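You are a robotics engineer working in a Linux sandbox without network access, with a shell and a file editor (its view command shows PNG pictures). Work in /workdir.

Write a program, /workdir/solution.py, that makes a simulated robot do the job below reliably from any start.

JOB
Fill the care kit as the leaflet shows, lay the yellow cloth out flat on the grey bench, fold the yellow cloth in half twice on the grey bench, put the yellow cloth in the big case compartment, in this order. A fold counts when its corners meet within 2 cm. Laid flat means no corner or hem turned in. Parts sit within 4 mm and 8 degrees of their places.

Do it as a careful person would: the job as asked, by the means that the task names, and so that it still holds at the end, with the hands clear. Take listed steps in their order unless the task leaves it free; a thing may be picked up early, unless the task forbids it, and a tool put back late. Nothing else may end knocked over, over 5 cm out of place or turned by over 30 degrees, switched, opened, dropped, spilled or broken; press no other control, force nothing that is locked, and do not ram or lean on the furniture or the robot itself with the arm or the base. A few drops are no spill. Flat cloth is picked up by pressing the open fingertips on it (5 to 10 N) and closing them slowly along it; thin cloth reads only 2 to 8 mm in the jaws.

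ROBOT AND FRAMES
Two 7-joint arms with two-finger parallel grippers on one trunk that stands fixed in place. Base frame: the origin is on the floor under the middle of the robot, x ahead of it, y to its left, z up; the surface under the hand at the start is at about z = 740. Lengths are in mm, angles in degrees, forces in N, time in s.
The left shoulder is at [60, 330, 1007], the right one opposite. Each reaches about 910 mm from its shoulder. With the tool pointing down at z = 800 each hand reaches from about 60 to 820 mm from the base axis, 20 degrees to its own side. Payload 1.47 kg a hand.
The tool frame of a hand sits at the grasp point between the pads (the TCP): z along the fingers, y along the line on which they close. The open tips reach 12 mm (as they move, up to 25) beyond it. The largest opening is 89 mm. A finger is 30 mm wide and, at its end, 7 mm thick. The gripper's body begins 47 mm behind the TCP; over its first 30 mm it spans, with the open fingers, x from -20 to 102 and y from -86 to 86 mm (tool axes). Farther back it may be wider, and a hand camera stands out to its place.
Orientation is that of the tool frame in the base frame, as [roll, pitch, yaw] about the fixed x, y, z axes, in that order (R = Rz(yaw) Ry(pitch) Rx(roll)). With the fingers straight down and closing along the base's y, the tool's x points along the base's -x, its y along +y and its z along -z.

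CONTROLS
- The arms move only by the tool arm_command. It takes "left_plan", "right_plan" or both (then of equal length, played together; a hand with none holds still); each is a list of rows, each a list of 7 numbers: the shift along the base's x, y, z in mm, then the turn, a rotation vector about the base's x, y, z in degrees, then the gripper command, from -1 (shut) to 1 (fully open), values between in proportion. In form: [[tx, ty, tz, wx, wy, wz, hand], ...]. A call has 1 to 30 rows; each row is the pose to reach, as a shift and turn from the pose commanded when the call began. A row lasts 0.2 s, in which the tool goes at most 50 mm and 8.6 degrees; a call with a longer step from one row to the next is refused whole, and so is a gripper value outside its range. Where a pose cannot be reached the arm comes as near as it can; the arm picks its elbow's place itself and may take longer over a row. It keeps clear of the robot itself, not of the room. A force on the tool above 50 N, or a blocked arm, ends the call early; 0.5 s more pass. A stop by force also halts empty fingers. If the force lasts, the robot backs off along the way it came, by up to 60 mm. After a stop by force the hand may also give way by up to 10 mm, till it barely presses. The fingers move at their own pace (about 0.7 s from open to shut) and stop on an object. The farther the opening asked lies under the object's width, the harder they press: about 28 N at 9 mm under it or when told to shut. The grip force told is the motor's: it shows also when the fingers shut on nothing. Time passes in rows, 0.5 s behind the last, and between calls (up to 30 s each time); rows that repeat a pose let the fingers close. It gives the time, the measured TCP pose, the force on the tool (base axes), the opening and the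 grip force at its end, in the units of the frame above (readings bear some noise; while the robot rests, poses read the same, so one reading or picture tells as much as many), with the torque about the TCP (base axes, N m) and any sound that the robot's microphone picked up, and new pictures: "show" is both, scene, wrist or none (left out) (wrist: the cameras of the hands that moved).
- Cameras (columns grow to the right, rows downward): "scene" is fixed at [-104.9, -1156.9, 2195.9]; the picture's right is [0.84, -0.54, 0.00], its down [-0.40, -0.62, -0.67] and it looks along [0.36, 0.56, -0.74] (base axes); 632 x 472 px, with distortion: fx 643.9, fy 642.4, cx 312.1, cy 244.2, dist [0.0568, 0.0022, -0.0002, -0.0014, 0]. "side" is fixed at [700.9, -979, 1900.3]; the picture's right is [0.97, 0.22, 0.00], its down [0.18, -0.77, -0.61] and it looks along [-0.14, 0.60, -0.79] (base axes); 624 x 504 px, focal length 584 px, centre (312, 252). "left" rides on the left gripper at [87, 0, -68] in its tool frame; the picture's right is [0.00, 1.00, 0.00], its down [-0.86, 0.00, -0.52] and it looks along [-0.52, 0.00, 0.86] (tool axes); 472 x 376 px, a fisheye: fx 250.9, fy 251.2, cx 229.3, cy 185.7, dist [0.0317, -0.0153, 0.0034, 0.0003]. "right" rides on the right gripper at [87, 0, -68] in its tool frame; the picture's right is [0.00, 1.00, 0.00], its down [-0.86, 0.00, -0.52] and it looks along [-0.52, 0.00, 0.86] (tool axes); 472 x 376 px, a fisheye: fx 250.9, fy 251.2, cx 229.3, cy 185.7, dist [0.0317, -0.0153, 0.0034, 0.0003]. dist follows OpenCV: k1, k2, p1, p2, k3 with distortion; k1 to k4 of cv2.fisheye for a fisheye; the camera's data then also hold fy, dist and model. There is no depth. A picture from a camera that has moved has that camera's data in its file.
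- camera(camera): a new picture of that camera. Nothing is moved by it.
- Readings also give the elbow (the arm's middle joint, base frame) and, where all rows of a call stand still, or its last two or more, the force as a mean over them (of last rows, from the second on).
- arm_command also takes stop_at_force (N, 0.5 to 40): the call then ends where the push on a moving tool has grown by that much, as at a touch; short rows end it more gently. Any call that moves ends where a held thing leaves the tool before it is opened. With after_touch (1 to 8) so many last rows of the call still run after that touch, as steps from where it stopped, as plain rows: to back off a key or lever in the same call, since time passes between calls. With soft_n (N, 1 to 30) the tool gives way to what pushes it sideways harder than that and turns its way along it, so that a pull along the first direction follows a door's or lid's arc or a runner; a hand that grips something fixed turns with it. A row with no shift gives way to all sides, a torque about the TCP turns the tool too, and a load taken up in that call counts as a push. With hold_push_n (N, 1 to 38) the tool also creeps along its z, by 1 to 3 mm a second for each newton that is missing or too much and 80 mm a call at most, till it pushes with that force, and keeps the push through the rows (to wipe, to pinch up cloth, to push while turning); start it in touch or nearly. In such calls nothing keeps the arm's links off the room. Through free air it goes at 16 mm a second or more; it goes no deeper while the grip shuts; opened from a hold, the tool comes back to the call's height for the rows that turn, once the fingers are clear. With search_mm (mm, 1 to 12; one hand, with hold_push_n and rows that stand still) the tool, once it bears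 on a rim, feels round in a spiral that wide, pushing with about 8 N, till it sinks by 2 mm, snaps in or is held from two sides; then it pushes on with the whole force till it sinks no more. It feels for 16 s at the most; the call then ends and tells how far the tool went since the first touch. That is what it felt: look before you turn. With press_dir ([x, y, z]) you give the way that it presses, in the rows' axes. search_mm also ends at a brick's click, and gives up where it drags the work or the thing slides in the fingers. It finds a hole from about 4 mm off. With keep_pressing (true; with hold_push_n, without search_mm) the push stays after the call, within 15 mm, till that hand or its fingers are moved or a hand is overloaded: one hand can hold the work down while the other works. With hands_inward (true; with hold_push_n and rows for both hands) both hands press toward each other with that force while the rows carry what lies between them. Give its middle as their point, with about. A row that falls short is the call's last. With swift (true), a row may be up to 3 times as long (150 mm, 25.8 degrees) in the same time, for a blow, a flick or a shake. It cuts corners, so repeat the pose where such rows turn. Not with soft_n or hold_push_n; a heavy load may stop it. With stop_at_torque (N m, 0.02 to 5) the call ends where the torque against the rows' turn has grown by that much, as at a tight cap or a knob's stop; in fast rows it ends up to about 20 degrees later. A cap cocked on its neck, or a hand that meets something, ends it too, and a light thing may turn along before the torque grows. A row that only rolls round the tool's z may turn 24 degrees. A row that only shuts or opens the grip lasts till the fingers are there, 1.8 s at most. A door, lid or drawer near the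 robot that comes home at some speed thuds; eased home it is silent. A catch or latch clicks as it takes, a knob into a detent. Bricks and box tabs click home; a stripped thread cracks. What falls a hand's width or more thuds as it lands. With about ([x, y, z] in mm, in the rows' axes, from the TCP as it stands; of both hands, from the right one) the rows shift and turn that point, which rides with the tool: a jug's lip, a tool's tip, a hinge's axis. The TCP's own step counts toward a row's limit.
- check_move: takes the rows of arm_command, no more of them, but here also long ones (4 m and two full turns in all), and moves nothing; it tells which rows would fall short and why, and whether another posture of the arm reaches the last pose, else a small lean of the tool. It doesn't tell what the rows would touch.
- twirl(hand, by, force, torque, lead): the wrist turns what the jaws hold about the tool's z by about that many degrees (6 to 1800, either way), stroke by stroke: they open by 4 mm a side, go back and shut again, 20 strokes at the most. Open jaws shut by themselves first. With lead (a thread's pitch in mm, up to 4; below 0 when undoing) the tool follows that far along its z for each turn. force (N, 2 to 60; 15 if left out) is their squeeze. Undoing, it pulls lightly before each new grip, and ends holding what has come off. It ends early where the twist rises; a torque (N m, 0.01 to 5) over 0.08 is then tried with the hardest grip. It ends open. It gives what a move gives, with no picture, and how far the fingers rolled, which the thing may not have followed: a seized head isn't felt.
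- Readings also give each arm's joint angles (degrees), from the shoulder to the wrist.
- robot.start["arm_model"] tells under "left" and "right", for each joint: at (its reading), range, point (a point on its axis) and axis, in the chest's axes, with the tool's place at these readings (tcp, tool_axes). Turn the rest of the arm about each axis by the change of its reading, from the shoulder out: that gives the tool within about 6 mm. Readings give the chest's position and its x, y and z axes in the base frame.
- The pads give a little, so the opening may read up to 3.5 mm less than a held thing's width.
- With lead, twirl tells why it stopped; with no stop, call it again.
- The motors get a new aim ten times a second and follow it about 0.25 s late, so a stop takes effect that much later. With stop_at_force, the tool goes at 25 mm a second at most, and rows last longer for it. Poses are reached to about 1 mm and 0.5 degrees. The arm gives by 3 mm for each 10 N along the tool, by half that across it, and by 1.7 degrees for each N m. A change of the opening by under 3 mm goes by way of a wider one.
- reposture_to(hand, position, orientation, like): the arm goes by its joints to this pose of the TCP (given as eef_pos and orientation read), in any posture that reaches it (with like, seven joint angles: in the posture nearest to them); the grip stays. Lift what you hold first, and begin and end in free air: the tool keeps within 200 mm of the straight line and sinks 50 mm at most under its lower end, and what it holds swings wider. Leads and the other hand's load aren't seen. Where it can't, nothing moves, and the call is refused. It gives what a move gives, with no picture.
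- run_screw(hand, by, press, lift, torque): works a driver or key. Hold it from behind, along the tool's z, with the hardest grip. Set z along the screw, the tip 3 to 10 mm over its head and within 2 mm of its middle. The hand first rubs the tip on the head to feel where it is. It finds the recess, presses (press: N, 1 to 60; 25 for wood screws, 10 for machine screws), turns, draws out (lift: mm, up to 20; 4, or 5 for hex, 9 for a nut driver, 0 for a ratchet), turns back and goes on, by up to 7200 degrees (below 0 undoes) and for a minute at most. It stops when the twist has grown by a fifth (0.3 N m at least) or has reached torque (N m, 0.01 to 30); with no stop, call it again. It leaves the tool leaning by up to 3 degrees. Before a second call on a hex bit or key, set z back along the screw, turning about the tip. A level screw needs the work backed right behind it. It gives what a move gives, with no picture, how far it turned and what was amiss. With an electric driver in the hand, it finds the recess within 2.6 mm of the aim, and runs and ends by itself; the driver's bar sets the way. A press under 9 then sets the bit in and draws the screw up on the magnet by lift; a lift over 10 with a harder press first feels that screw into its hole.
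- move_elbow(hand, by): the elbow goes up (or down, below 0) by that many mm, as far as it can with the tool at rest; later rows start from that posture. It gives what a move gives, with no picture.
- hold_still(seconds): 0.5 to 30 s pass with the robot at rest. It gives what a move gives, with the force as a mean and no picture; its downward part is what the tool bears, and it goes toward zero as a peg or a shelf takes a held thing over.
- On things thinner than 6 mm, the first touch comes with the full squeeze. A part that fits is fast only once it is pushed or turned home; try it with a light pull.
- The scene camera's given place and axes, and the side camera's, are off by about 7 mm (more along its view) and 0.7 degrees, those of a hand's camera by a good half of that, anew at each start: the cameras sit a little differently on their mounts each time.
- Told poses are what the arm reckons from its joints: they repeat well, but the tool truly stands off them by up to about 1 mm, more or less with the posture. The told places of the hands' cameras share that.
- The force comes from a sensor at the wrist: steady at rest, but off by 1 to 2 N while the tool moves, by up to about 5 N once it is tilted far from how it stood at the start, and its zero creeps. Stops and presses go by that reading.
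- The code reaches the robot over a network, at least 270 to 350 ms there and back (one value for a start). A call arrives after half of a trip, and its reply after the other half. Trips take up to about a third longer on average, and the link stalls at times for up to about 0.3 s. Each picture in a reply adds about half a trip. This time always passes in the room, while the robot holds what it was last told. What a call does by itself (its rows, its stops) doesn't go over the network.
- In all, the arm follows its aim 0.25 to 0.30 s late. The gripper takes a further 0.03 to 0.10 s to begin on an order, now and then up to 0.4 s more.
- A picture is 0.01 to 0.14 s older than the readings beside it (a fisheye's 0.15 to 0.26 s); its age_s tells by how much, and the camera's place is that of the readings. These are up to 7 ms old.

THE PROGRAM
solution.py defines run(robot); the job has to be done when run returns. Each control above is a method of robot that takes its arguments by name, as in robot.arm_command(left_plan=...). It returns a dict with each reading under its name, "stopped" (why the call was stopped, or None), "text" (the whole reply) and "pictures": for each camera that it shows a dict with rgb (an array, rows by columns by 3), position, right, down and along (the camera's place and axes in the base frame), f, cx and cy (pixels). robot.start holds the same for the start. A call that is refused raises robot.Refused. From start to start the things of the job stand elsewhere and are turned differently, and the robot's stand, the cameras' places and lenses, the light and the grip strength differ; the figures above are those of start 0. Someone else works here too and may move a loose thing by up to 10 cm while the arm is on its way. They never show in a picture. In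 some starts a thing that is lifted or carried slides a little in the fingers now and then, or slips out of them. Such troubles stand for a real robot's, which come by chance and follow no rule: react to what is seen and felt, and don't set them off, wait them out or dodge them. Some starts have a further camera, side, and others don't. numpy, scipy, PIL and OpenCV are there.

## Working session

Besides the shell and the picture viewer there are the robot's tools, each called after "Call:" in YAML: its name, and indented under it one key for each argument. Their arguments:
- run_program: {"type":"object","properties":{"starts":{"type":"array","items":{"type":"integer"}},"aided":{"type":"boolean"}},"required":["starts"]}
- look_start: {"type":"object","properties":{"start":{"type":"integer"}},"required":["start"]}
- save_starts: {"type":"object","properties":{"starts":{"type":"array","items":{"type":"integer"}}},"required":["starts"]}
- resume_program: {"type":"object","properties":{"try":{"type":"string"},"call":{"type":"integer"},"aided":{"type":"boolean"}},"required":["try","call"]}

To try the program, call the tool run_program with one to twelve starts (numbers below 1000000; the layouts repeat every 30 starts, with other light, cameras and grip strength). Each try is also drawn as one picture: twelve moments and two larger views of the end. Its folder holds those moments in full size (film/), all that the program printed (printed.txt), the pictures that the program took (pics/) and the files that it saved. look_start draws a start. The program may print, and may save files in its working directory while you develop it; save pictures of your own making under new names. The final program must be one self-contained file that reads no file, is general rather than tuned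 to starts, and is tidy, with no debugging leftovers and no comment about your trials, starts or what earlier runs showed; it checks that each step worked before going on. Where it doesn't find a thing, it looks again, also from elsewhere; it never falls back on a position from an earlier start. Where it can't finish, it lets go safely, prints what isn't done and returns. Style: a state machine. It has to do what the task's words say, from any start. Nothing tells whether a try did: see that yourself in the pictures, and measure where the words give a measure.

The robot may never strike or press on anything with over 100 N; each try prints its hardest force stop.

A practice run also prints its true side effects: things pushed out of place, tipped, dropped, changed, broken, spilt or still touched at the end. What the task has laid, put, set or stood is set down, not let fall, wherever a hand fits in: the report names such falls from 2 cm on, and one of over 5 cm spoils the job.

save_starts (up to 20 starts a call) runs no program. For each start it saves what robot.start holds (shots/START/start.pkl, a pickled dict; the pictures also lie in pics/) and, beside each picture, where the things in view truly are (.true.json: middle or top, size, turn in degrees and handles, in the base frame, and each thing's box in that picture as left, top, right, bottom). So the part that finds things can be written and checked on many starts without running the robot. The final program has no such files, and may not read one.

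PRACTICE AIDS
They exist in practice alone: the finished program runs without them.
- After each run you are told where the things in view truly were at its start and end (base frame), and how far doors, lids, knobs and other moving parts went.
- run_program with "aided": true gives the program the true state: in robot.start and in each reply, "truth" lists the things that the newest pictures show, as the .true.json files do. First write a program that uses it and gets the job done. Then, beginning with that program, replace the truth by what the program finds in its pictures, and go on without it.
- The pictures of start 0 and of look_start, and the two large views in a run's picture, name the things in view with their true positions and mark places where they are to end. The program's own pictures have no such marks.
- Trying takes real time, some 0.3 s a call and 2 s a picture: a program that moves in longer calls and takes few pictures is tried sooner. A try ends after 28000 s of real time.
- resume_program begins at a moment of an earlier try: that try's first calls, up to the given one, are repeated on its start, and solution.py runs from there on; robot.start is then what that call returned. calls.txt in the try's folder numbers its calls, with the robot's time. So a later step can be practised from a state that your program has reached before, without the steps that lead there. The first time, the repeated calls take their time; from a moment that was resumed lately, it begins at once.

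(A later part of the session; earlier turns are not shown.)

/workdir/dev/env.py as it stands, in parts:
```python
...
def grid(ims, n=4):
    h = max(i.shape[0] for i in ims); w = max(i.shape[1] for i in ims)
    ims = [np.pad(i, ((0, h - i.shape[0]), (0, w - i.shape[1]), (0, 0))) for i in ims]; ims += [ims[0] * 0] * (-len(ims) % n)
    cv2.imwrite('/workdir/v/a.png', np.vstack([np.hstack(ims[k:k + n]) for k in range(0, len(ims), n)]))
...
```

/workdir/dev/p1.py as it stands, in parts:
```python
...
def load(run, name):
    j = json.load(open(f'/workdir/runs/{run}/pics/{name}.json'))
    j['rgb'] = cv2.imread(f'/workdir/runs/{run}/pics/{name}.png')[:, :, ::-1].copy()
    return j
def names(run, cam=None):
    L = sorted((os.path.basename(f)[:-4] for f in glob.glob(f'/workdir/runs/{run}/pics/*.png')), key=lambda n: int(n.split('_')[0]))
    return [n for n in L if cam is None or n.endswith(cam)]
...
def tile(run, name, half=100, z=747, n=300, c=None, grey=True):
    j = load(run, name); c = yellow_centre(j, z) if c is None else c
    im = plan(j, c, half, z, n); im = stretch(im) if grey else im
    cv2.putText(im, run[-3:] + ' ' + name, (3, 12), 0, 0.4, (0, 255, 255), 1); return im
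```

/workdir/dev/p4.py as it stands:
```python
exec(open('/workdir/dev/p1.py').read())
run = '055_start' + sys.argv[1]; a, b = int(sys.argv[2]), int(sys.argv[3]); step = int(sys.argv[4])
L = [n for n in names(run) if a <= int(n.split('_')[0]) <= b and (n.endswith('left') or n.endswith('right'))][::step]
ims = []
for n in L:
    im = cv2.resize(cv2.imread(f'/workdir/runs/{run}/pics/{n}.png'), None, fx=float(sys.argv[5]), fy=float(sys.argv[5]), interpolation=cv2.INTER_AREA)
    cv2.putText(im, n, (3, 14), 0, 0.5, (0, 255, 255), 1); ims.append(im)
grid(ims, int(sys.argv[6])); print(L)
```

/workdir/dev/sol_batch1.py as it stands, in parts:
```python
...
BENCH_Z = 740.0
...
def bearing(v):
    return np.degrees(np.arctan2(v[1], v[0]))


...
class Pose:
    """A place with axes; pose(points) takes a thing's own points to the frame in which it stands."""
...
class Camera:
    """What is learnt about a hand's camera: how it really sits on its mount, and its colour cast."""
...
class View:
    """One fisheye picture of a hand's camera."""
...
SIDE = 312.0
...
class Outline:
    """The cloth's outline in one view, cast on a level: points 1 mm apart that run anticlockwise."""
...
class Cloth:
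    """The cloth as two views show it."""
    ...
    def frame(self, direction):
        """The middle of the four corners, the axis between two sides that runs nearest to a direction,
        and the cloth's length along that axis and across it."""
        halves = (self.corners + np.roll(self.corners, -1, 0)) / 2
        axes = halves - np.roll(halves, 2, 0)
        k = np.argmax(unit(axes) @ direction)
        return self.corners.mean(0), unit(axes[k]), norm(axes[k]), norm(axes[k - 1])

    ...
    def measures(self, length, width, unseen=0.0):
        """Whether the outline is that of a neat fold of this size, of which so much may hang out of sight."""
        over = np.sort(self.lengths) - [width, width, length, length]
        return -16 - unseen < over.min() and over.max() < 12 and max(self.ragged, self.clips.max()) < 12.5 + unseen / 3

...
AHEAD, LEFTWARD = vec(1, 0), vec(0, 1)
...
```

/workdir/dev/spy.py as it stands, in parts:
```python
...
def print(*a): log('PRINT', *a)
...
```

View /workdir/v/b.png

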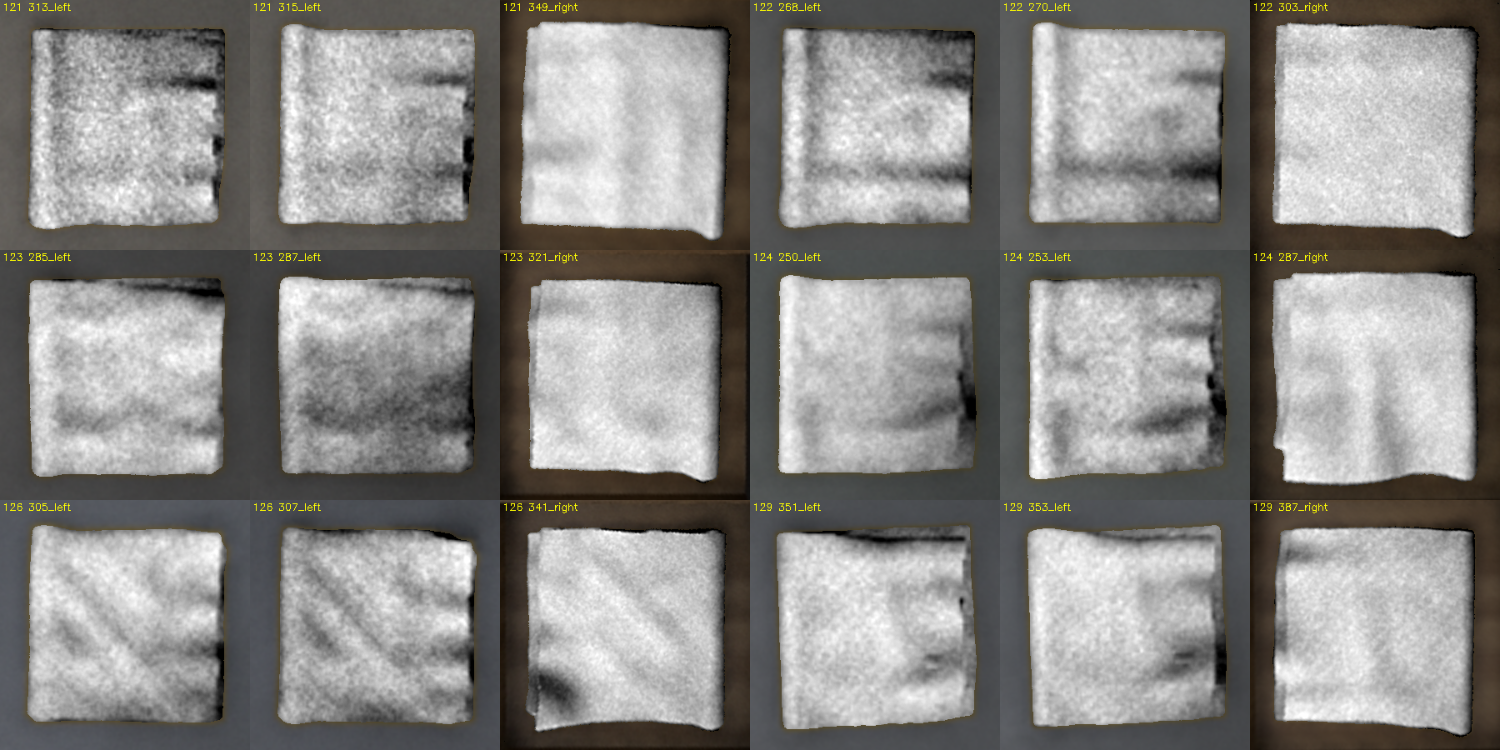

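View /workdir/v/a.png

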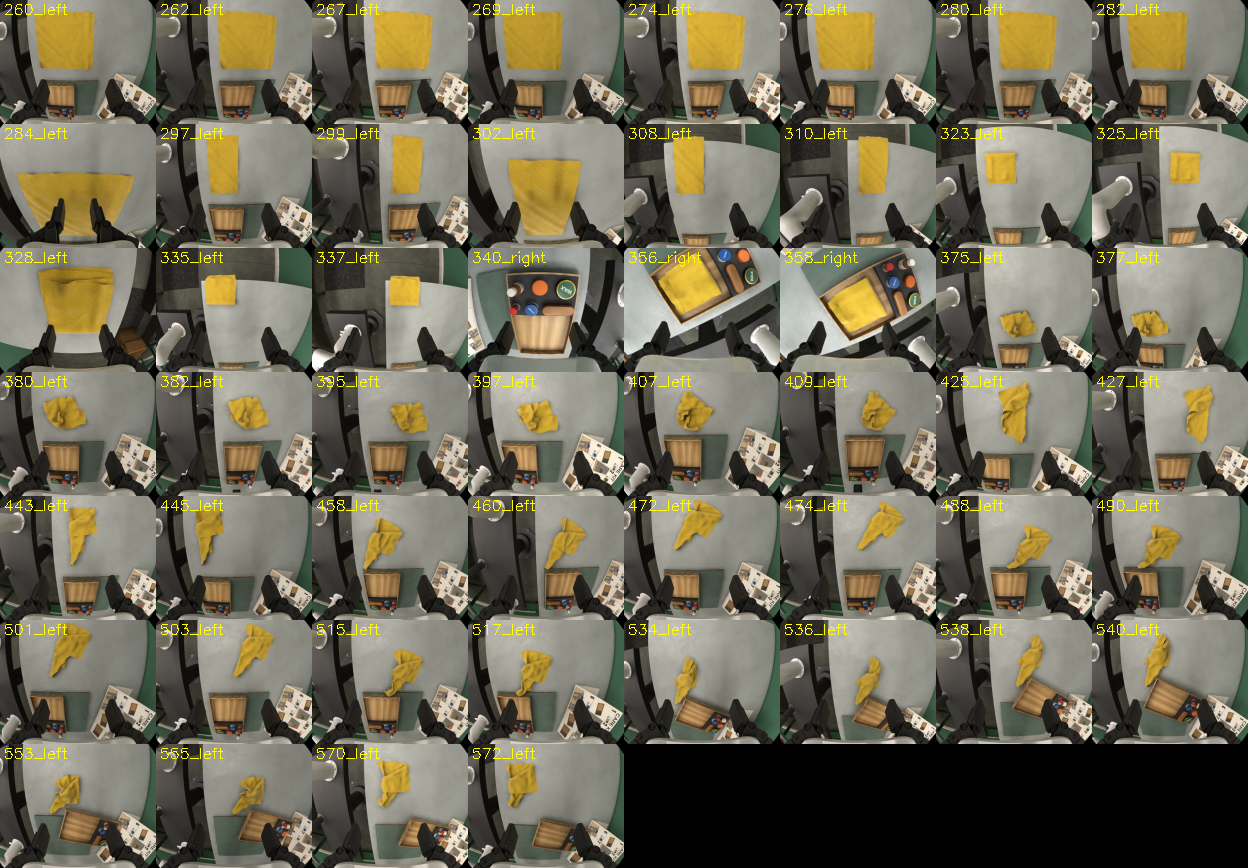

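```bash
cd /workdir; cat > dev/p5.py <<'EOF'
exec(open('/workdir/dev/p1.py').read())
run='055_start128'
ims=[tile(run,n) for n in ('323_left','325_left','337_left')]+[tile(run,n,z=762,half=120) for n in ('356_right','358_right')]
ims+=[cv2.resize(cv2.imread(f'/workdir/runs/{run}/pics/{n}.png'),(376,300)) for n in ('328_left','356_right','517_left','534_left')]
grid(ims,3)
def mkview(run,n,cam):
    j=load(run,n); R=np.array([j['right'],j['down'],j['along']]).T
    M=np.array([[0,1,0],[-0.857,0,-0.515],[-0.515,0,0.857]]).T
    axes=R@M.T; place=np.array(j['position'])-axes@[87,0,-68]
    return View(j,cam,Pose(place,axes),88.8)
for s in range(121,132):
    run=f'055_start{s}'; R=names(run,'right')[-2:]
    cam=Camera(); O=[Outline(mkview(run,n,cam),BENCH_Z+24,lambda p:True) for n in R]
    c=Cloth(*O); print(s,R,np.sort(c.lengths),c.clips,round(c.ragged,1),c.measures(SIDE/2,SIDE/2,15))
EOF
OMP_NUM_THREADS=1 python dev/p5.py; sed -n 455,500p runs/055_start128/calls.txt | tr '\n' ';'; ls runs/055_start128/film; cat src/b_motion.py
```

```text
121 ['347_right', '349_right'] [158.95 162.31 162.43 170.5 ] [0.74 3.71 3.47 1.05] 7.2 False
122 ['301_right', '303_right'] [158.53 159.77 160.2  165.52] [0.43 2.32 1.71 0.82] 6.4 True
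123 ['319_right', '321_right'] [148.38 150.99 153.96 157.91] [2.33 2.6  4.51 0.38] 4.1 True
124 ['285_right', '287_right'] [157.4  162.07 162.36 162.39] [2.62 2.22 1.41 6.37] 7.3 True
125 ['482_right', '484_right'] [160.28 163.15 163.26 171.19] [0.27 1.6  2.76 8.82] 9.6 False
126 ['339_right', '341_right'] [154.2  155.47 157.16 157.79] [4.94 1.14 2.54 4.12] 5.8 True
127 ['329_right', '331_right'] [149.33 155.92 159.05 161.28] [0.92 3.19 0.83 2.45] 5.8 True
128 ['356_right', '358_right'] [147.82 156.81 162.58 164.11] [1.07 1.35 1.67 6.55] 5.5 True
129 ['385_right', '387_right'] [152.64 158.26 158.6  162.98] [1.23 2.93 5.25 1.32] 5.2 True
130 ['393_right', '395_right'] [149.26 152.87 155.49 159.48] [2.64 3.13 3.98 0.66] 3.1 True
131 ['298_right', '300_right'] [156.92 159.47 162.32 162.69] [ 3.38  1.43 12.09  0.26] 4.1 True
455 1144.6 s arm_command;456 1150.1 s arm_command;457 1153.7 s arm_command;458 1154.0 s camera;459 1156.7 s arm_command;460 1157.0 s camera;461 1159.2 s reposture_to;462 1165.2 s arm_command;463 1166.5 s arm_command;464 1169.0 s arm_command;465 1172.8 s arm_command;466 1174.1 s arm_command;467 1177.3 s arm_command;468 1179.0 s arm_command;469 1181.3 s arm_command;470 1182.8 s arm_command;471 1186.3 s arm_command;472 1188.9 s arm_command;473 1190.0 s arm_command;474 1192.7 s arm_command;475 1195.6 s arm_command;476 1195.9 s camera;477 1198.8 s arm_command;478 1199.1 s camera;479 1201.8 s arm_command;480 1202.2 s camera;481 1205.1 s arm_command;482 1205.4 s camera;483 1211.8 s arm_command;484 1215.3 s arm_command;485 1216.6 s arm_command;486 1217.9 s arm_command;487 1222.2 s arm_command;488 1223.5 s arm_command;489 1226.0 s arm_command;490 1229.1 s arm_command;491 1231.0 s arm_command;492 1236.6 s arm_command;493 1240.1 s arm_command;494 1240.5 s camera;495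 1243.3 s arm_command;496 1243.7 s camera;497 1251.0 s arm_command;498 1252.3 s arm_command;499 1253.8 s arm_command;500 1257.7 s arm_command;00_0s.png
01_47s.png
02_99s.png
03_140s.png
04_201s.png
05_318s.png
06_445s.png
07_686s.png
08_806s.png
09_945s.png
10_1166s.png
11_1316s.png


# ---------------------------------------------------------------------- arms

class ArmModel:
    """Kinematics of one arm, to tell beforehand what it can reach."""

    def __init__(self, start, hand):
        model = start["arm_model"][hand]
        chest, axes = np.array(start["chest position"]), np.array(start["chest axes"]).T
        self.at = np.array(model["at"])
        self.low, self.high = np.array(model["range"]).T
        self.points = chest + np.array(model["point"]) @ axes.T
        self.axes = np.array(model["axis"]) @ axes.T
        self.tcp = chest + axes @ model["tcp"]
        self.tool = axes @ np.array(model["tool_axes"]).T
        self.shoulder = self.points[0]
        self.side = 1.0 if hand == "left" else -1.0

    def forward(self, joints):
        """The TCP, the tool's axes, and each joint's point and axis."""
        total, shift, points, axes = np.eye(3), np.zeros(3), [], []
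        for point, axis, own in zip(self.points, self.axes, turn(self.axes * (joints - self.at)[:, None])):
            points.append(total @ point + shift)
            axes.append(total @ axis)
            total = total @ own
            shift = points[-1] - total @ point
        return total @ self.tcp + shift, total @ self.tool, np.array(points), np.array(axes)

    def solve(self, place, tool, joints, margin=4.0):
        """Joint angles near the given ones for a pose, with the elbow kept up; None if out of reach."""
        joints = np.array(joints, float)
        for _ in range(40):
            tcp, now, points, axes = self.forward(joints)
            miss = vec((place - tcp) / 5, turn_vector(tool @ now.T))
            if norm(miss) < 0.2:
                return joints
            jacobian = np.vstack([np.cross(axes, tcp - points).T * np.radians(1) / 5, axes.T])
            inverse = jacobian.T @ np.linalg.inv(jacobian @ jacobian.T + 0.02 * np.eye(6))
            step = inverse @ miss
            joints = np.clip(joints + step * min(1.0, 20 / np.abs(step).max()), self.low + margin, self.high - margin)
        return None

    def heading(self, place):
        return bearing(place[:2] - self.shoulder[:2])

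    def twist(self, place, tool):
        """How far the last joint is wound at a pose; it cannot pass from 360 on to 0."""
        return (yaw_and_lean(tool)[0] - self.heading(place - 247 * tool[:, 2])) % 360

    def posture(self, place, tool):
        """The elbow-up posture for a pose, or None."""
        seed = [-self.side * self.heading(place - 247 * tool[:, 2]), 10, 0, 100, 0, 70,
                self.side * np.clip(self.twist(place, tool) - 180, -165, 165)]
        return self.solve(place, tool, seed)

    def links(self, place, tool):
        """Points along the arm from its elbow to its wrist, at a pose; None if that is out of reach."""
        joints = self.posture(place, tool)
        if joints is None or joints[5] < 20:
            return None
        elbow, forearm, wrist = self.forward(joints)[2][3:6]
        return np.vstack([np.linspace(elbow, forearm, 8), np.linspace(forearm, wrist, 4)])


class Arms:
    """Moves the hands through absolute poses and keeps the newest readings."""

    def __init__(self, robot):
        self.robot = robot
        self.readings = robot.start
        self.model = {hand: ArmModel(robot.start, hand) for hand in HANDS}
        self.asked = {hand: FULLY_OPEN if self.opening(hand) > 85 else 0.0 for hand in HANDS}

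    def place(self, hand):
        return np.array(self.readings[hand + "_eef_pos"], float)

    def tool(self, hand):
        return Rotation.from_euler("xyz", self.readings[hand + "_orientation"], degrees=True).as_matrix()

    def pose(self, hand):
        return Pose(self.place(hand), self.tool(hand))

    def opening(self, hand):
        return self.readings[hand + "_width"]

    def force(self, hand):
        return np.array(self.readings[hand + "_force"], float)

    def joints(self, hand):
        return np.array(self.readings[hand + "_joint angles"], float)

    def call(self, control, **arguments):
        try:
            reply = getattr(self.robot, control)(**arguments)
        except self.robot.Refused as refusal:
            raise Trouble(f"{control} was refused: {refusal}")
        if "left_eef_pos" in reply:
            self.readings = reply
        return reply

    def grip_value(self, hand):
        return float(np.clip(2 * self.asked[hand] / FULLY_OPEN - 1, -1, 1))

    def present_pose(self, hand):
        """Place, yaw and lean, the yaw counted as the last joint is wound."""
        model, place, tool = self.model[hand], self.place(hand), self.tool(hand)
        yaw, lean = yaw_and_lean(tool)
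        wound = model.heading(place - 247 * tool[:, 2]) + 180 + model.side * self.joints(hand)[6]
        return vec(place, wound + wrap(yaw - wound), lean)

    def wound_pose(self, hand, place, tool, before):
        """The same for a pose to come: the yaw is wound so that the last joint stays in its range."""
        if tool is None:
            return vec(place, before[3:])
        yaw, lean = yaw_and_lean(tool)
        heading = self.model[hand].heading(np.asarray(place) - 247 * tool[:, 2])
        near = before[3] + wrap(yaw - before[3])
        return vec(place, near if -12 < near - heading < 372 else heading + (yaw - heading) % 360, lean)

    def move(self, step=45.0, wait=0, turn_step=8.0, **options):
        """Takes left and/or right through lists of (place, tool axes or None), leg by leg together.
        Returns why it stopped early, or None."""
        legs = {hand: options.pop(hand) for hand in HANDS if hand in options}
        poses = {hand: [self.present_pose(hand)] for hand in legs}
        for leg in zip(*legs.values()):
            ends = {hand: self.wound_pose(hand, *goal, poses[hand][-1]) for hand, goal in zip(legs, leg)}
            changes = [ends[hand] - poses[hand][-1] for hand in legs]
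            count = int(np.ceil(max(max(norm(c[:3]) / step, (abs(c[3]) + norm(c[4:])) / turn_step, 1) for c in changes)))
            for hand in legs:
                poses[hand] += list(np.linspace(poses[hand][-1], ends[hand], count + 1)[1:])
        todo = {hand: poses[hand][1:] + poses[hand][-1:] * wait for hand in legs}
        while any(todo.values()):
            plans = {hand: self.rows_for(hand, todo[hand][:30]) for hand in legs}
            count = min(len(rows) for rows in plans.values())
            reply = self.call("arm_command", **{hand + "_plan": plans[hand][:count] for hand in legs}, **options)
            if reply["stopped"]:
                return reply["stopped"]
            for hand in legs:
                if norm(self.place(hand) - todo[hand][count - 1][:3]) > 12 or f"{hand} hand out of reach" in reply["text"]:
                    return f"the {hand} hand fell short"
                todo[hand] = todo[hand][count:]
        return None

    def rows_for(self, hand, poses):
        place, tool, yaw = self.place(hand), self.tool(hand), self.present_pose(hand)[3]
        rows = []
        for pose in poses:
            if abs(pose[3] - yaw) > 165:
                break
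            rows.append([*map(float, pose[:3] - place), *map(float, turn_vector(down(pose[3], pose[4:]) @ tool.T)),
                         self.grip_value(hand)])
        return rows

    def go(self, **legs_and_options):
        """Like move, for ways that have to be gone to their end."""
        stopped = self.move(**legs_and_options)
        if stopped:
            raise Trouble(stopped)

    def set_fingers(self, openings, steps=1, lead_in=0, **options):
        """Brings the fingers of some hands to these openings in some even steps, with the arms at rest."""
        plans = {}
        for hand, opening in openings.items():
            first = self.asked[hand] if self.asked[hand] > self.opening(hand) - 2 else self.opening(hand)
            plans[hand + "_plan"] = [[0] * 6 + [self.grip_value(hand)]] * lead_in
            for self.asked[hand] in np.linspace(first, opening, steps + 1)[1:]:
                plans[hand + "_plan"].append([0] * 6 + [self.grip_value(hand)])
            plans[hand + "_plan"].append([0] * 6 + [self.grip_value(hand)])
        return self.call("arm_command", **plans, **options)

    def reposture(self, hand, place, tool):
        """Brings an arm into its elbow-up posture; both ends have to lie in free air."""
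        like = self.model[hand].posture(place, tool)
        if like is None:
            raise Trouble(f"the {hand} arm has no posture for {np.round(place)}")
        self.call("reposture_to", hand=hand, position=list(map(float, place)), like=list(map(float, like)),
                  orientation=list(map(float, Rotation.from_matrix(tool).as_euler("xyz", degrees=True))))

    def settle(self, hand):
        """Repostures an arm whose shoulder has drifted far round, as it soon runs into a joint's end then."""
        like = self.model[hand].posture(*self.pose(hand))
        if like is not None and abs(like - self.joints(hand))[:3].max() > 45:
            with suppress(Trouble):
                self.reposture(hand, *self.pose(hand))
```

View /workdir/v/a.png

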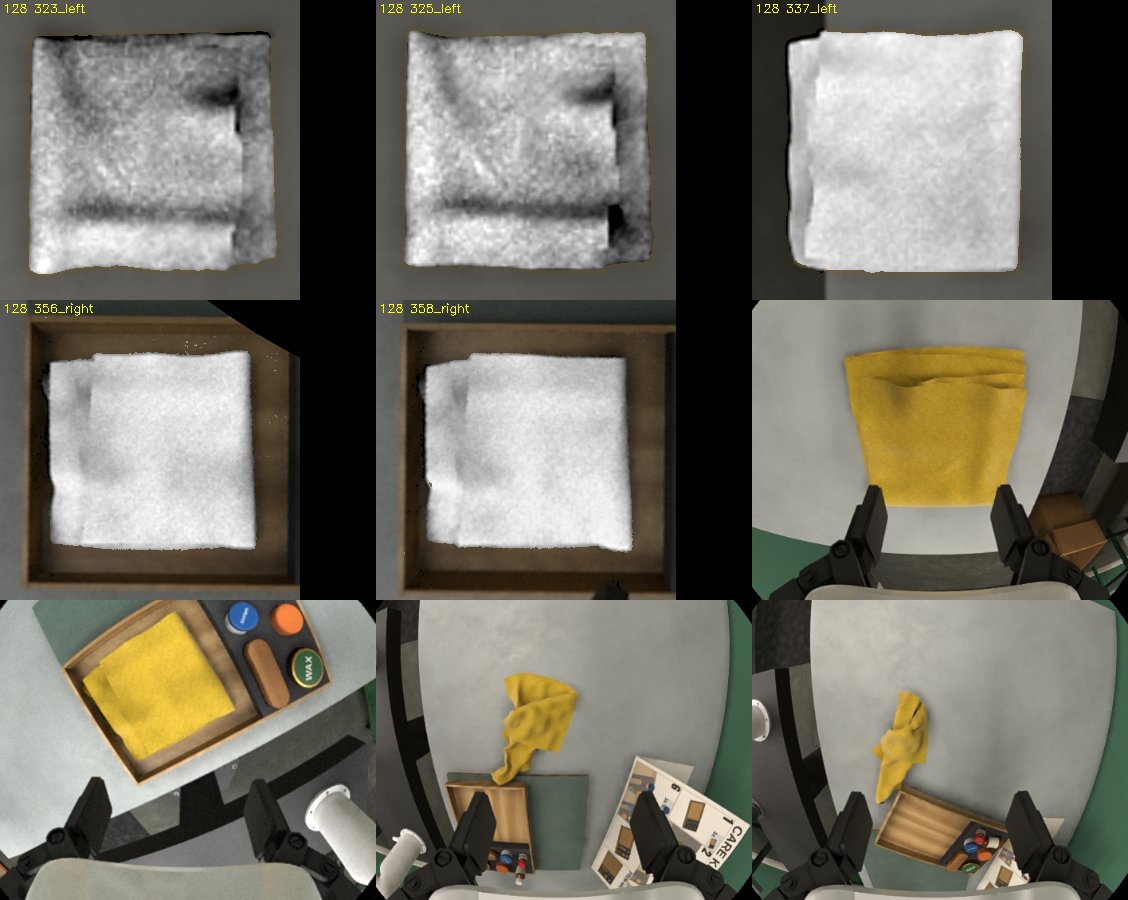

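```bash
cd /workdir; cat >> dev/p1.py <<'EOF'
def mkview(run,n,cam):
    j=load(run,n); R=np.array([j['right'],j['down'],j['along']]).T
    M=np.array([[0,1,0],[-0.857,0,-0.515],[-0.515,0,0.857]]).T
    axes=R@M.T; place=np.array(j['position'])-axes@[87,0,-68]
    return View(j,cam,Pose(place,axes),88.8)
def cloth_of(run,pair,z):
    cam=Camera(); return Cloth(*[Outline(mkview(run,n,cam),z,lambda p:True) for n in pair])
EOF
cat > dev/p6.py <<'EOF'
exec(open('/workdir/dev/p1.py').read())
ims=[]
for s in range(121,132):
    run=f'055_start{s}'; L=names(run,'left')
    if s==128: L=[n for n in L if int(n.split('_')[0])<=337]
    a=cloth_of(run,L[-7:-5],744); b=cloth_of(run,L[-5:-3],747)
    m,al,ln,w=a.frame(LEFTWARD); oe=m-al*ln/2
    m2,al2,ln2,w2=b.frame(LEFTWARD); oe2=m2-al2*ln2/2
    print(s,L[-7],'strip',oe.round(0),round(ln),round(w),round(bearing(al),1),'| packet',(oe2-oe).round(1),round(ln2,1),round(w2,1),round(bearing(al2),1))
    im=cv2.imread(f'/workdir/runs/{run}/pics/{L[-3]}.png')[20:260,90:390].copy(); cv2.putText(im,str(s),(3,14),0,0.5,(0,255,255),1); ims.append(im)
grid(ims,4)
EOF
OMP_NUM_THREADS=1 python dev/p6.py
```

```text
121 297_left strip [416. 258.] 308 154 90.1 | packet [-2.   2.6] 153.6 155.4 89.7
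122 251_left strip [464. 209.] 307 154 89.8 | packet [-1.3  5.9] 152.9 155.5 89.4
123 268_left strip [382. 305.] 309 153 89.8 | packet [2.1 5.5] 154.3 156.7 90.6
124 234_left strip [381. 215.] 310 155 89.7 | packet [ 4.9 -2.7] 155.7 155.5 91.3
125 433_left strip [378. 310.] 310 155 89.5 | packet [-0.5  4.1] 153.8 156.1 89.3
126 289_left strip [384. 212.] 304 154 89.4 | packet [-0.7  3.1] 156.3 154.7 89.2
127 279_left strip [380. 310.] 313 157 89.4 | packet [ 8.8 -9.2] 156.9 156.0 92.4
128 308_left strip [424. 357.] 310 153 90.3 | packet [  0.1 -14. ] 161.4 155.5 90.3
129 335_left strip [384. 208.] 307 155 89.6 | packet [ 6.2 -1.1] 155.9 156.3 92.5
130 345_left strip [410. 316.] 309 154 88.9 | packet [-0.2  5.1] 152.8 155.4 88.8
131 249_left strip [418. 309.] 309 155 90.3 | packet [-4.3  1.7] 156.6 159.4 88.7
```

View /workdir/v/a.png

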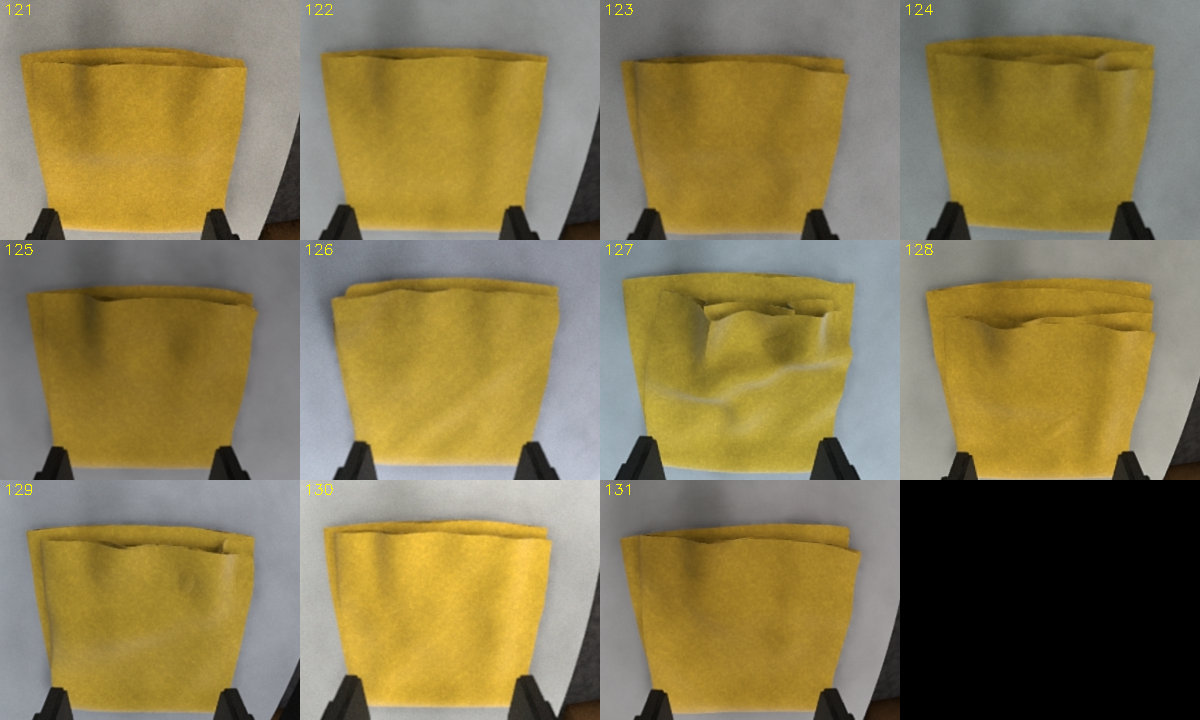

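```bash
cd /workdir; ls runs/051_start112 runs | tr '\n' ' '; for r in 050_start* ; do :; done; f=$(ls runs/051_start112/*.py 2>/dev/null | head -1); echo $f; grep -n -A16 "def fold_again" $f; grep -n -B1 -A8 "def tip_reach\|def hand_points" src/*.py; cat dev/res5.py; cat dev/t20.py | head -40
```

```text
runs: 003_start6 004_start5 004_start6 005_start13 005_start16 005_start24 005_start27 005_start29 005_start6 006_start6 007_start24 008_start1 008_start15 008_start16 008_start20 008_start24 008_start25 008_start29 008_start3 008_start4 008_start5 008_start6 008_start9 009_start3 010_start3 011_start3 012_start3 013_start3 014_start3 015_start3 016_start3 017_start3 018_start3 019_start3 020_start3 021_start1 021_start12 021_start14 021_start17 021_start19 021_start20 021_start21 021_start25 021_start3 021_start4 021_start5 021_start7 022_start1 022_start12 022_start16 022_start19 022_start20 022_start21 022_start24 022_start25 022_start3 022_start4 022_start5 022_start6 023_start3 024_start3 025_start3 026_start1 026_start12 026_start15 026_start16 026_start19 026_start20 026_start24 026_start3 026_start4 026_start5 026_start6 026_start9 027_start9 028_start3 029_start3 030_start3 031_start3 032_start3 033_start0 033_start1 033_start13 033_start17 033_start20 033_start21 033_start23 033_start25 033_start28 033_start3 033_start6 033_start8 034_start0 034_start1 034_start13 034_start17 034_start20 034_start21 034_start23 034_start25 034_start28 034_start3 034_start6 034_start8 035_start0 035_start1 035_start13 035_start17 035_start2 035_start20 035_start23 035_start28 035_start3 035_start6 035_start7 035_start8 036_start0 036_start1 036_start10 036_start15 036_start17 036_start18 036_start20 036_start21 036_start23 036_start25 036_start28 036_start8 037_start9 038_start3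 039_start5 040_start5 041_start5 042_start5 043_start5 044_start0 044_start10 044_start13 044_start14 044_start18 044_start2 044_start21 044_start25 044_start3 044_start5 044_start6 044_start8 045_start0 045_start10 045_start13 045_start14 045_start18 045_start2 045_start21 045_start25 045_start3 045_start5 045_start6 045_start8 046_start0 046_start10 046_start13 046_start14 046_start18 046_start2 046_start21 046_start25 046_start3 046_start5 046_start6 046_start8 047_start0 047_start1 047_start11 047_start15 047_start2 047_start21 047_start25 047_start3 047_start4 047_start7 047_start8 047_start9 048_start32 048_start33 048_start35 048_start36 048_start38 048_start40 048_start43 048_start44 048_start47 048_start48 048_start53 048_start58 049_start4 050_start60 050_start61 050_start64 050_start66 050_start67 050_start69 050_start71 050_start72 050_start75 050_start76 050_start79 050_start80 051_start101 051_start105 051_start110 051_start112 051_start114 051_start116 051_start117 051_start92 051_start93 051_start96 051_start98 051_start99 052_start112 053_start112 054_start112 055_start120 055_start121 055_start122 055_start123 055_start124 055_start125 055_start126 055_start127 055_start128 055_start129 055_start130 055_start131  runs/051_start112: calls.txt film film.png log.txt pics printed.txt shots.pkl solution.py runs/051_start112/solution.py
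1995:    def fold_again(self):
1996-        """Takes the overhanging end and brings it over, in an arc, on to the other end."""
1997-        middle, along, length, _ = self.cloth.frame(LEFTWARD)
1998-        end, other_end = middle + along * (SIDE - length / 2), middle - along * length / 2
1999-        first = self.scoop(end[0] - along[0] * (end[1] - self.brink) - 5)
2000-        last = vec(other_end + along * (end[1] - first[1] + 20) - [10, 0], BENCH_Z + 12, -38)
2001-        arc = np.radians(np.linspace(15, 180, 12))
2002-        stations = first + np.outer((1 - np.cos(arc)) / 2, last - first) + np.outer(np.sin(arc), [0, 0, 115, 0])
2003-        stations[:, 3] = np.interp(arc, [0, np.pi], [first[3], last[3]])
2004-        self.lead(*stations[:6], step=22)
2005-        self.lead(*stations[6:], step=15, wait=1)
2006-        self.let_slip([0, -35, 8], [0, -45, 60])
2007-        self.goal, self.folds, self.open_end = other_end + along * SIDE / 4, 2, -along
2008-        return self.judge_cloth
2009-
2010-    def turn_packet(self):
2011-        """Turns the twice folded cloth on the bench till the end with its four hems hangs over the edge."""
src/a_geometry.py-113-
src/a_geometry.py:114:def tip_reach(opening):
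src/a_geometry.py-115-    """How far the fingertips stand out beyond the TCP."""
src/a_geometry.py-116-    return float(np.interp(opening, [0, 15, 30, 50, 70, 89], [25.0, 25.5, 25.1, 23.2, 19.1, 12.5]))
--
src/e_grips.py-7-
src/e_grips.py:8:def hand_points(*openings):
src/e_grips.py-9-    """Points all over a hand at these openings, in its tool axes: those of the fingers, and the others."""
src/e_grips.py-10-    fingers = surface([box for opening in openings for box in hand_boxes(opening)[:4]], 8)
src/e_grips.py-11-    return fingers, surface(hand_boxes(max(openings))[4:], 22)
src/e_grips.py-12-
src/e_grips.py-13-
src/e_grips.py-14-def gap_between(one, one_opening, other, other_opening):
src/e_grips.py-15-    """How far apart two hands are at these poses."""
src/e_grips.py-16-    points = other.own(one(np.vstack(hand_points(one_opening))))[:, None]

def _resume(s):
    s.case = level_pose(441.1, -250.5, 782, 0); s.board = s.case @ Pose([72, 0, -30]); s.leaflet = s.board @ Pose([258, 0, -12])
    s.furniture = furnished(s.board, s.case, s.leaflet); s.rooms = {hand: s.room(hand) for hand in HANDS}
    s.cameras['left'].mount = vec(-1.347, -1.641, 13.788, -0.053, 0.601, 0.037)
    s.front, s.brink = 288.0, 593.5; s.zone = vec(526, 170); s.folds = 1
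    s.cloth = Cloth.__new__(Cloth); s.cloth.corners = np.array([[340, 309], [492, 307], [498, 617], [345, 615]], float)
    s.scoop = lambda x: vec(416.4, 598.9, 742.4, 55); s.arms.asked['left'] = 0.0
    s.fold_again()
    s.cloth = s.see_cloth(s.goal)
    for opening, ahead, shift, force in EXPERIMENT:
        s.arms.asked['left'] = opening
        s.come_down({'left': Pose([417 + ahead, 312 + 22, BENCH_Z + 8], down(270))}, opening)
        s.press(['left'], force, 70, {"left": vec(shift, 0)}, pace=2.5)
        s.lift(['left'], 45)
        s.cloth = s.see_cloth(s.goal)
    return None
KitStates.get_ready = _resume
ClothStates.finish = lambda s: None
LIMIT[0] = 250 + 130
EXPERIMENT = []
import re,glob,sys,numpy as np
for f in sorted(sum((glob.glob(f'runs/{p}_start*/log.txt') for p in sys.argv[1:]),[])):
    T=open(f).read(); ev=[]
    for m in re.finditer(r'STATE (fold_again)|see_cloth f(\d) cover ([\d.]+) whole \w+ len (\[.*?\]) rag ([\d.]+) clip ([\d.]+) quad (\[\[.*?\]\]).*\n\s+TRUE [\d.]+ z(\d+) (\[\[.*?\]\])',T): ev.append(m)
    for i,m in enumerate(ev):
        if m[1] and i+1<len(ev):
            b=np.array(eval(ev[i-1][9])); a=np.array(eval(ev[i+1][9])); o=np.argsort(b[:,1]); fix,mov=o[:2],o[2:]
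            fix=fix[np.argsort(b[fix,2]+0.01*b[fix,0])]; ref=a[fix].mean(0).round().astype(int); ref[2]=741
            print(f[5:-8].ljust(12),'overhang z',(b[mov,2]-741).tolist(),'fixed',(a[fix]-ref).tolist(),'moved',(a[mov]-ref).tolist(),'fixed shift',(a[fix]-b[fix]).mean(0)[:2].tolist(),ev[i+1][4],'r',ev[i+1][5],'c',ev[i+1][6])
```

```bash
cd /workdir; OMP_NUM_THREADS=1 python dev/p4.py 120 100 900 3 0.33 9; cat src/d_things.py | sed -n 1,215p
```

```text
['104_right', '119_right', '134_right', '147_right', '160_right', '190_right', '196_right', '204_right', '215_right', '226_right', '242_right', '252_right', '259_right', '265_right', '274_right', '283_right', '289_right', '297_right', '305_right', '312_right', '319_right', '326_right', '332_right', '339_right', '348_right', '354_right', '362_right', '368_right', '374_right', '382_right', '390_right', '396_right', '404_right', '412_right', '419_right', '426_right', '434_right', '441_right', '448_right', '456_right', '463_right', '470_right', '476_right', '482_right', '490_right', '496_right', '502_right', '508_right', '516_right', '524_right', '530_right', '538_right', '544_right', '550_right', '557_right']


# -------------------------------------------------------------------- things

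class Part:
    """A part of the kit: a profile turned about its z axis and drawn out along x by stretch to each side.
    The profile runs from the middle of the bottom to the middle of the top as (radius, z, colour up to there)."""

    def __init__(self, name, pocket, marks, profile, stretch=0.0):
        self.name, self.pocket, self.marks, self.stretch = name, vec(pocket), marks, stretch
        self.profile = np.array([point[:2] for point in profile], float)
        self.colours = np.array([point[2] for point in profile[1:]])
        self.alike_when_flipped = len(set(self.colours)) == 1
        self.radius, self.half_height = self.profile.max(0)
        self.slopes = unit(np.diff(self.profile, axis=0) @ [[0, -1], [1, 0]])
        self.skin = self.skin_patches(self.radius / 3.5 + stretch / 20)
        self.shell = self.skin_patches(1.5)[0]
        self.rims = np.vstack([self.around(radius, z, 6.0)[0] for radius, z in self.profile[1:-1]])

    def around(self, radius, z, spacing):
        """Points round the part at one height, with their level outward directions."""
        count = max(int(2 * np.pi * radius / spacing), 4)
        outward = np.c_[toward((np.arange(count) + 0.5) * 360 / count).T, np.zeros(count)]
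        middles = np.sign(outward[:, :1]) * [self.stretch, 0, 0]
        along = np.arange(spacing / 2 - self.stretch, self.stretch, spacing)[:, None] * [1, 0, 0]
        outward = np.vstack([outward, 0 * along + [0, 1, 0], 0 * along - [0, 1, 0]])
        return np.vstack([middles, along, along]) + outward * radius + UP * z, outward

    def skin_patches(self, spacing):
        """Places, normals times area, and colours of small patches that cover the part."""
        places, normals, colours = [], [], []
        for first, last, slope, colour in zip(self.profile, self.profile[1:], self.slopes, self.colours):
            count = int(np.ceil(norm(last - first) / spacing))
            for radius, z in first + np.outer(np.arange(count) + 0.5, last - first) / count:
                points, outward = self.around(radius, z, spacing)
                area = norm(last - first) / count * (2 * np.pi * radius + 4 * self.stretch) / len(points)
                places.append(points)
                normals.append((outward * slope[0] + UP * slope[1]) * area)
                colours += [colour] * len(points)
        return np.vstack(places), np.vstack(normals), np.array(colours)

    def distance(self, points):
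        """Roughly how far points, in the part's own axes, lie outside it."""
        out = np.hypot(np.maximum(abs(points[..., 0]) - self.stretch, 0), points[..., 1])
        radius, z = self.profile[1:-1].T
        return outside_by(np.stack([out - np.interp(points[..., 2], z, radius), abs(points[..., 2]) - self.half_height], -1))

    def contours(self, eye):
        """Points and directions of the lines that show from an eye (own axes): outlines and changes of colour."""
        points, tangents = [], []
        for k in range(1, len(self.profile) - 1):
            ring, outward = self.around(*self.profile[k], 3.0)
            lower, upper = (np.sum((outward * s[0] + UP * s[1]) * (eye - ring), -1) > 0 for s in self.slopes[k - 1:k + 1])
            shows = (lower != upper) | (lower & (self.colours[k - 1] != self.colours[k]))
            points.append(ring[shows])
            tangents.append(np.cross(UP, outward[shows]))
        for first, last, slope in zip(self.profile, self.profile[1:], self.slopes):
            for radius, z in np.linspace(first, last, int(norm(last - first) / 3) + 2)[1:-1] if slope[0] > 0.5 else []:
                for side in (-1, 1):
                    middle = vec(np.sign(-side * eye[1]) * self.stretch, 0, z)
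                    cosine = (radius - slope[1] / slope[0] * (eye[2] - z)) / norm(eye[:2] - middle[:2])
                    if abs(cosine) < 1:
                        outward = vec(toward(bearing(eye - middle) + side * np.degrees(np.arccos(cosine))), 0)
                        points.append([middle + outward * radius])
                        tangents.append([UP * slope[0] - outward * slope[1]])
        points, tangents = np.vstack(points), np.vstack(tangents)
        sight = points[:, None] + unit(eye - points)[:, None] * np.arange(1, 70, 2)[:, None]
        free = self.distance(sight).min(1) > -0.25
        return points[free], tangents[free], np.zeros(free.sum())

    def seek(self, views, points, ground):
        """The pose near one of the points that best explains the views, and how far to trust it (0 to 1)."""
        patches, _, colours = self.skin
        stances = np.array([turn([0, 0, yaw]) @ turn([roll, 0, 0]) for yaw in range(0, 360, 20) for roll in (0, 0, 25, 55, 90, 90, 180)])
        scatter = np.random.default_rng(1).normal(size=(len(stances), 3)) * 4
        leads = []
        for mark in self.marks:
            middle = patches[colours == mark].mean(0)
            for spot in colour_spots(views, mark, points, 6):
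                seeing = [view for view in views if sample(view.clear, view.project(spot)) > 0]
                places = spot - stances @ middle + scatter
                if len(seeing) > 1:
                    leads.append((self.rest_and_rate(places, stances, seeing, ground).max(), places, middle, seeing))
        best = (None, 0.0)
        for _, places, middle, seeing in sorted(leads, key=lambda lead: -lead[0])[:3]:
            rough = evolve(lambda *poses: self.rest_and_rate(*poses, seeing, ground), places, stances, 5, 14)
            for start, bonus in [(rough, 1.0)] + [(level, 1.05) for level in self.levelled(rough, middle, ground)]:
                pose, share = fit_to_edges(self, start, seeing, near(start, 3, 6))
                best = max(best, (pose, bonus * self.trust(pose, seeing, share)), key=lambda found: found[1])
            if best[1] > 0.55:
                break
        return best

    def trust(self, pose, views, share):
        """The share of contours found, lessened where too little of the part shows in its colours."""
        places, normals, colours = self.skin
        matched, in_sight = 0.0, 1.0
        for view, colour in product(views, set(colours)):
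            points = pose(places[colours == colour])
            area = np.sum(normals[colours == colour] @ pose.axes.T * unit(view.pose().place - points), 1).clip(0)
            area *= COLOURS[colour][3] * sample(view.clear, view.project(points))
            matched += area @ (sample(view.evidence(colour), view.project(points)) > 0)
            in_sight += area.sum()
        return share * min(matched / in_sight / 0.25, 1)

    def rest_and_rate(self, places, axes, views, ground):
        """Lowers or raises the places till the part rests on the ground, and rates its colours there."""
        places[:, 2] -= self.height_over(ground, places, axes)
        return colour_match(self, places, axes, views)

    def height_over(self, ground, places, axes):
        points = self.rims @ axes.transpose(0, 2, 1) + places[:, None]
        return ground.clearance(points).min(1)

    def levelled(self, pose, kept, ground):
        """Poses near this one in which the part stands or lies level, with its own point kept staying in place."""
        axis = pose.axes[:, 2]
        for level in (UP * np.sign(axis[2]), unit(axis * [1, 1, 0])):
            if angle_between(axis, level) < 65:
                axes = swing(axis, level) @ pose.axes
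                place = pose(kept) - axes @ kept
                yield Pose(place - UP * self.height_over(ground, place[None], axes[None]), axes)

    def settled(self, pose, ground):
        """The pose made exactly level, if it nearly is and the ground under it lets it be so."""
        if self.alike_when_flipped and self.tilt(pose) > 90:
            pose = pose @ Pose(axes=turn([180, 0, 0]))
        quarter = min((0, 90, 180), key=lambda tilt: abs(tilt - self.tilt(pose)))
        up = {0: UP, 180: -UP, 90: unit(pose.axes[2] * [1 - bool(self.stretch), 1, 0])}[quarter]
        level = Pose(pose.place, swing(pose.axes @ up, UP) @ pose.axes)
        level = level.raised(-self.height_over(ground, level.place[None], level.axes[None])[0])
        below = level(self.skin[0][self.skin[0] @ up < (self.skin[0] @ up).min() + 1.5])
        borne = np.mean(ground.clearance(below) < 2.5)
        return level if angle_between(pose.axes @ up, UP) < 9 and borne > 0.6 else pose

    def resting_doubt(self, pose):
        """Doubt for fit_to_edges about a part that was seen at rest before."""
        level = abs(pose.axes[2]).max() > 0.9999 or abs(pose.axes[2, 2]) < 0.001
        return near(pose, [3, 3, 0.2], [0.2, 0.2, 4]) if level else near(pose, [2, 2, 1], 4)

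    def squeezed(self, held):
        """Its pose in tool axes once the pads have turned it square to them and pushed it to their middle."""
        across = held.axes[1] * [not self.stretch, 1, bool(self.stretch)]
        across = across * (abs(across) == abs(across).max()) if self.stretch else across
        return Pose(held.place * [1, 0, 1], swing(unit(held.axes @ across), [0, 1, 0]) @ held.axes)

    def tilt(self, pose):
        return angle_between(pose.axes[:, 2], UP)

    def seat(self):
        """Its pose in the case when it is in its pocket."""
        return Pose(vec(self.pocket[:2], Case.POCKET_FLOOR + self.half_height))


def near(known, shift, tilt, axes=np.eye(3)):
    """Doubt for fit_to_edges: a pose lies about that far from the known one, along and about these axes."""
    return lambda pose: vec((pose.place - known.place) @ axes / shift, turn_vector(pose.axes @ known.axes.T) @ axes / tilt)


def outside_by(excess):
    """The distance from a box-like solid, given by how much each of its bounds is exceeded."""
    return norm(np.maximum(excess, 0)) + np.minimum(excess.max(-1), 0)


# In the leaflet's order: name, pocket (x, y in the case, and radius), colours to look for, profile.
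PARTS = [
    Part("wax tin", (-61.4, -126.3, 28.2), ["green", "gold"], [
        (0, -13, "gold"), (25, -13, "gold"), (26, -12, "gold"), (26.9, 11.4, "gold"), (25, 13, "gold"),
        (23.8, 13, "gold"), (0, 13, "green")]),
    Part("round sponge", (8.1, -129.3, 21.8), ["orange"], [
        (0, -15, "orange"), (18.4, -15, "orange"), (20.5, -12.9, "orange"), (20.5, 12.9, "orange"),
        (18.4, 15, "orange"), (0, 15, "orange")]),
    Part("oil bottle", (67.5, -129.4, 15.8), ["brown"], [
        (0, -38, "brown"), (13.3, -38, "brown"), (14.7, -36.5, "brown"), (14.7, -21.5, "brown"), (14.7, 8.3, "label"),
        (14.6, 12.6, "brown"), (7.7, 24, "brown"), (9.4, 24.5, "white"), (9.3, 38, "white"), (0, 38, "white")]),
    Part("saddle brush", (-46.4, -65.8, 15.8), ["handle", "bristle"], [
        (0, -16.5, "bristle"), (12.8, -16.5, "bristle"), (13.6, -0.7, "bristle"), (14.6, -0.2, "handle"),
        (14.6, 14.6, "handle"), (12.8, 16.5, "handle"), (0, 16.5, "handle")], stretch=31.6),
    Part("grease tub", (30.9, -67.9, 18.8), ["blue"], [
        (0, -18, "white"), (16.3, -18, "white"), (17.2, -17, "white"), (17.2, 7.7, "white"), (17.5, 7.9, "blue"),
        (17.4, 18, "blue"), (0, 18, "blue")]),
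    Part("paint bottle", (78.5, -71.9, 12.8), ["red"], [
        (0, -25, "black"), (10.4, -25, "black"), (11.7, -23.5, "black"), (11.7, -11.2, "black"), (11.7, 5.6, "label"),
        (11.6, 7.5, "black"), (9.8, 11.3, "black"), (10.2, 11.9, "red"), (10.1, 25, "red"), (0, 25, "red")]),
]


def rectangle(x0, x1, y0, y1, z, spacing):
    return np.array([[x, y, z] for x in np.arange(x0 + spacing / 2, x1, spacing) for y in np.arange(y0 + spacing / 2, y1, spacing)])


class Case:
    """The case; its own frame lies in the middle of its rim, with the foam on the -y side."""
    RIM_Z, FLOOR, POCKET_FLOOR, FOAM_END = BENCH_Z + 42, -25.0, -12.0, -40.0
    COMPARTMENT = vec(0, 63)

    def __init__(self, filled=()):
        foam, floor = rectangle(-100, 100, -165, -40, 0, 14), rectangle(-100, 100, -40, 165, -12, 14)
        for part in filled:
            foam = foam[part.distance(part.seat().own(foam)) > 2]
        places = np.vstack([foam, floor])
        self.skin = places, 0 * places + UP / len(places), np.array(["foam"] * len(foam) + ["wood"] * len(floor))
        self.open_pockets = []

    def seek(self, views, points, before):
        """The pose near one of the points that best explains the views, turned about as it was before, and its score."""
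        best = (None, 0.0)
        for spot in colour_spots(views, "wood", points, 3):
            axes = turn(np.outer(np.linspace(-1, 1, 144), UP) * (30 if before else 180)) @ (before or Pose()).axes
            places = vec(spot[:2], self.RIM_Z) - axes @ [0, 60, 0] + np.random.default_rng(1).normal(size=(len(axes), 3)) * [25, 25, 0]
            pose = evolve(lambda *poses: colour_match(self, *poses, views), places, axes, [25, 25, 0], [0, 0, 12], 12)
            best = max(best, (pose, colour_match(self, pose.place[None], pose.axes[None], views)[0] / len(views)), key=lambda f: f[1])
            if best[1] > 0.45:
                break
        return best
```

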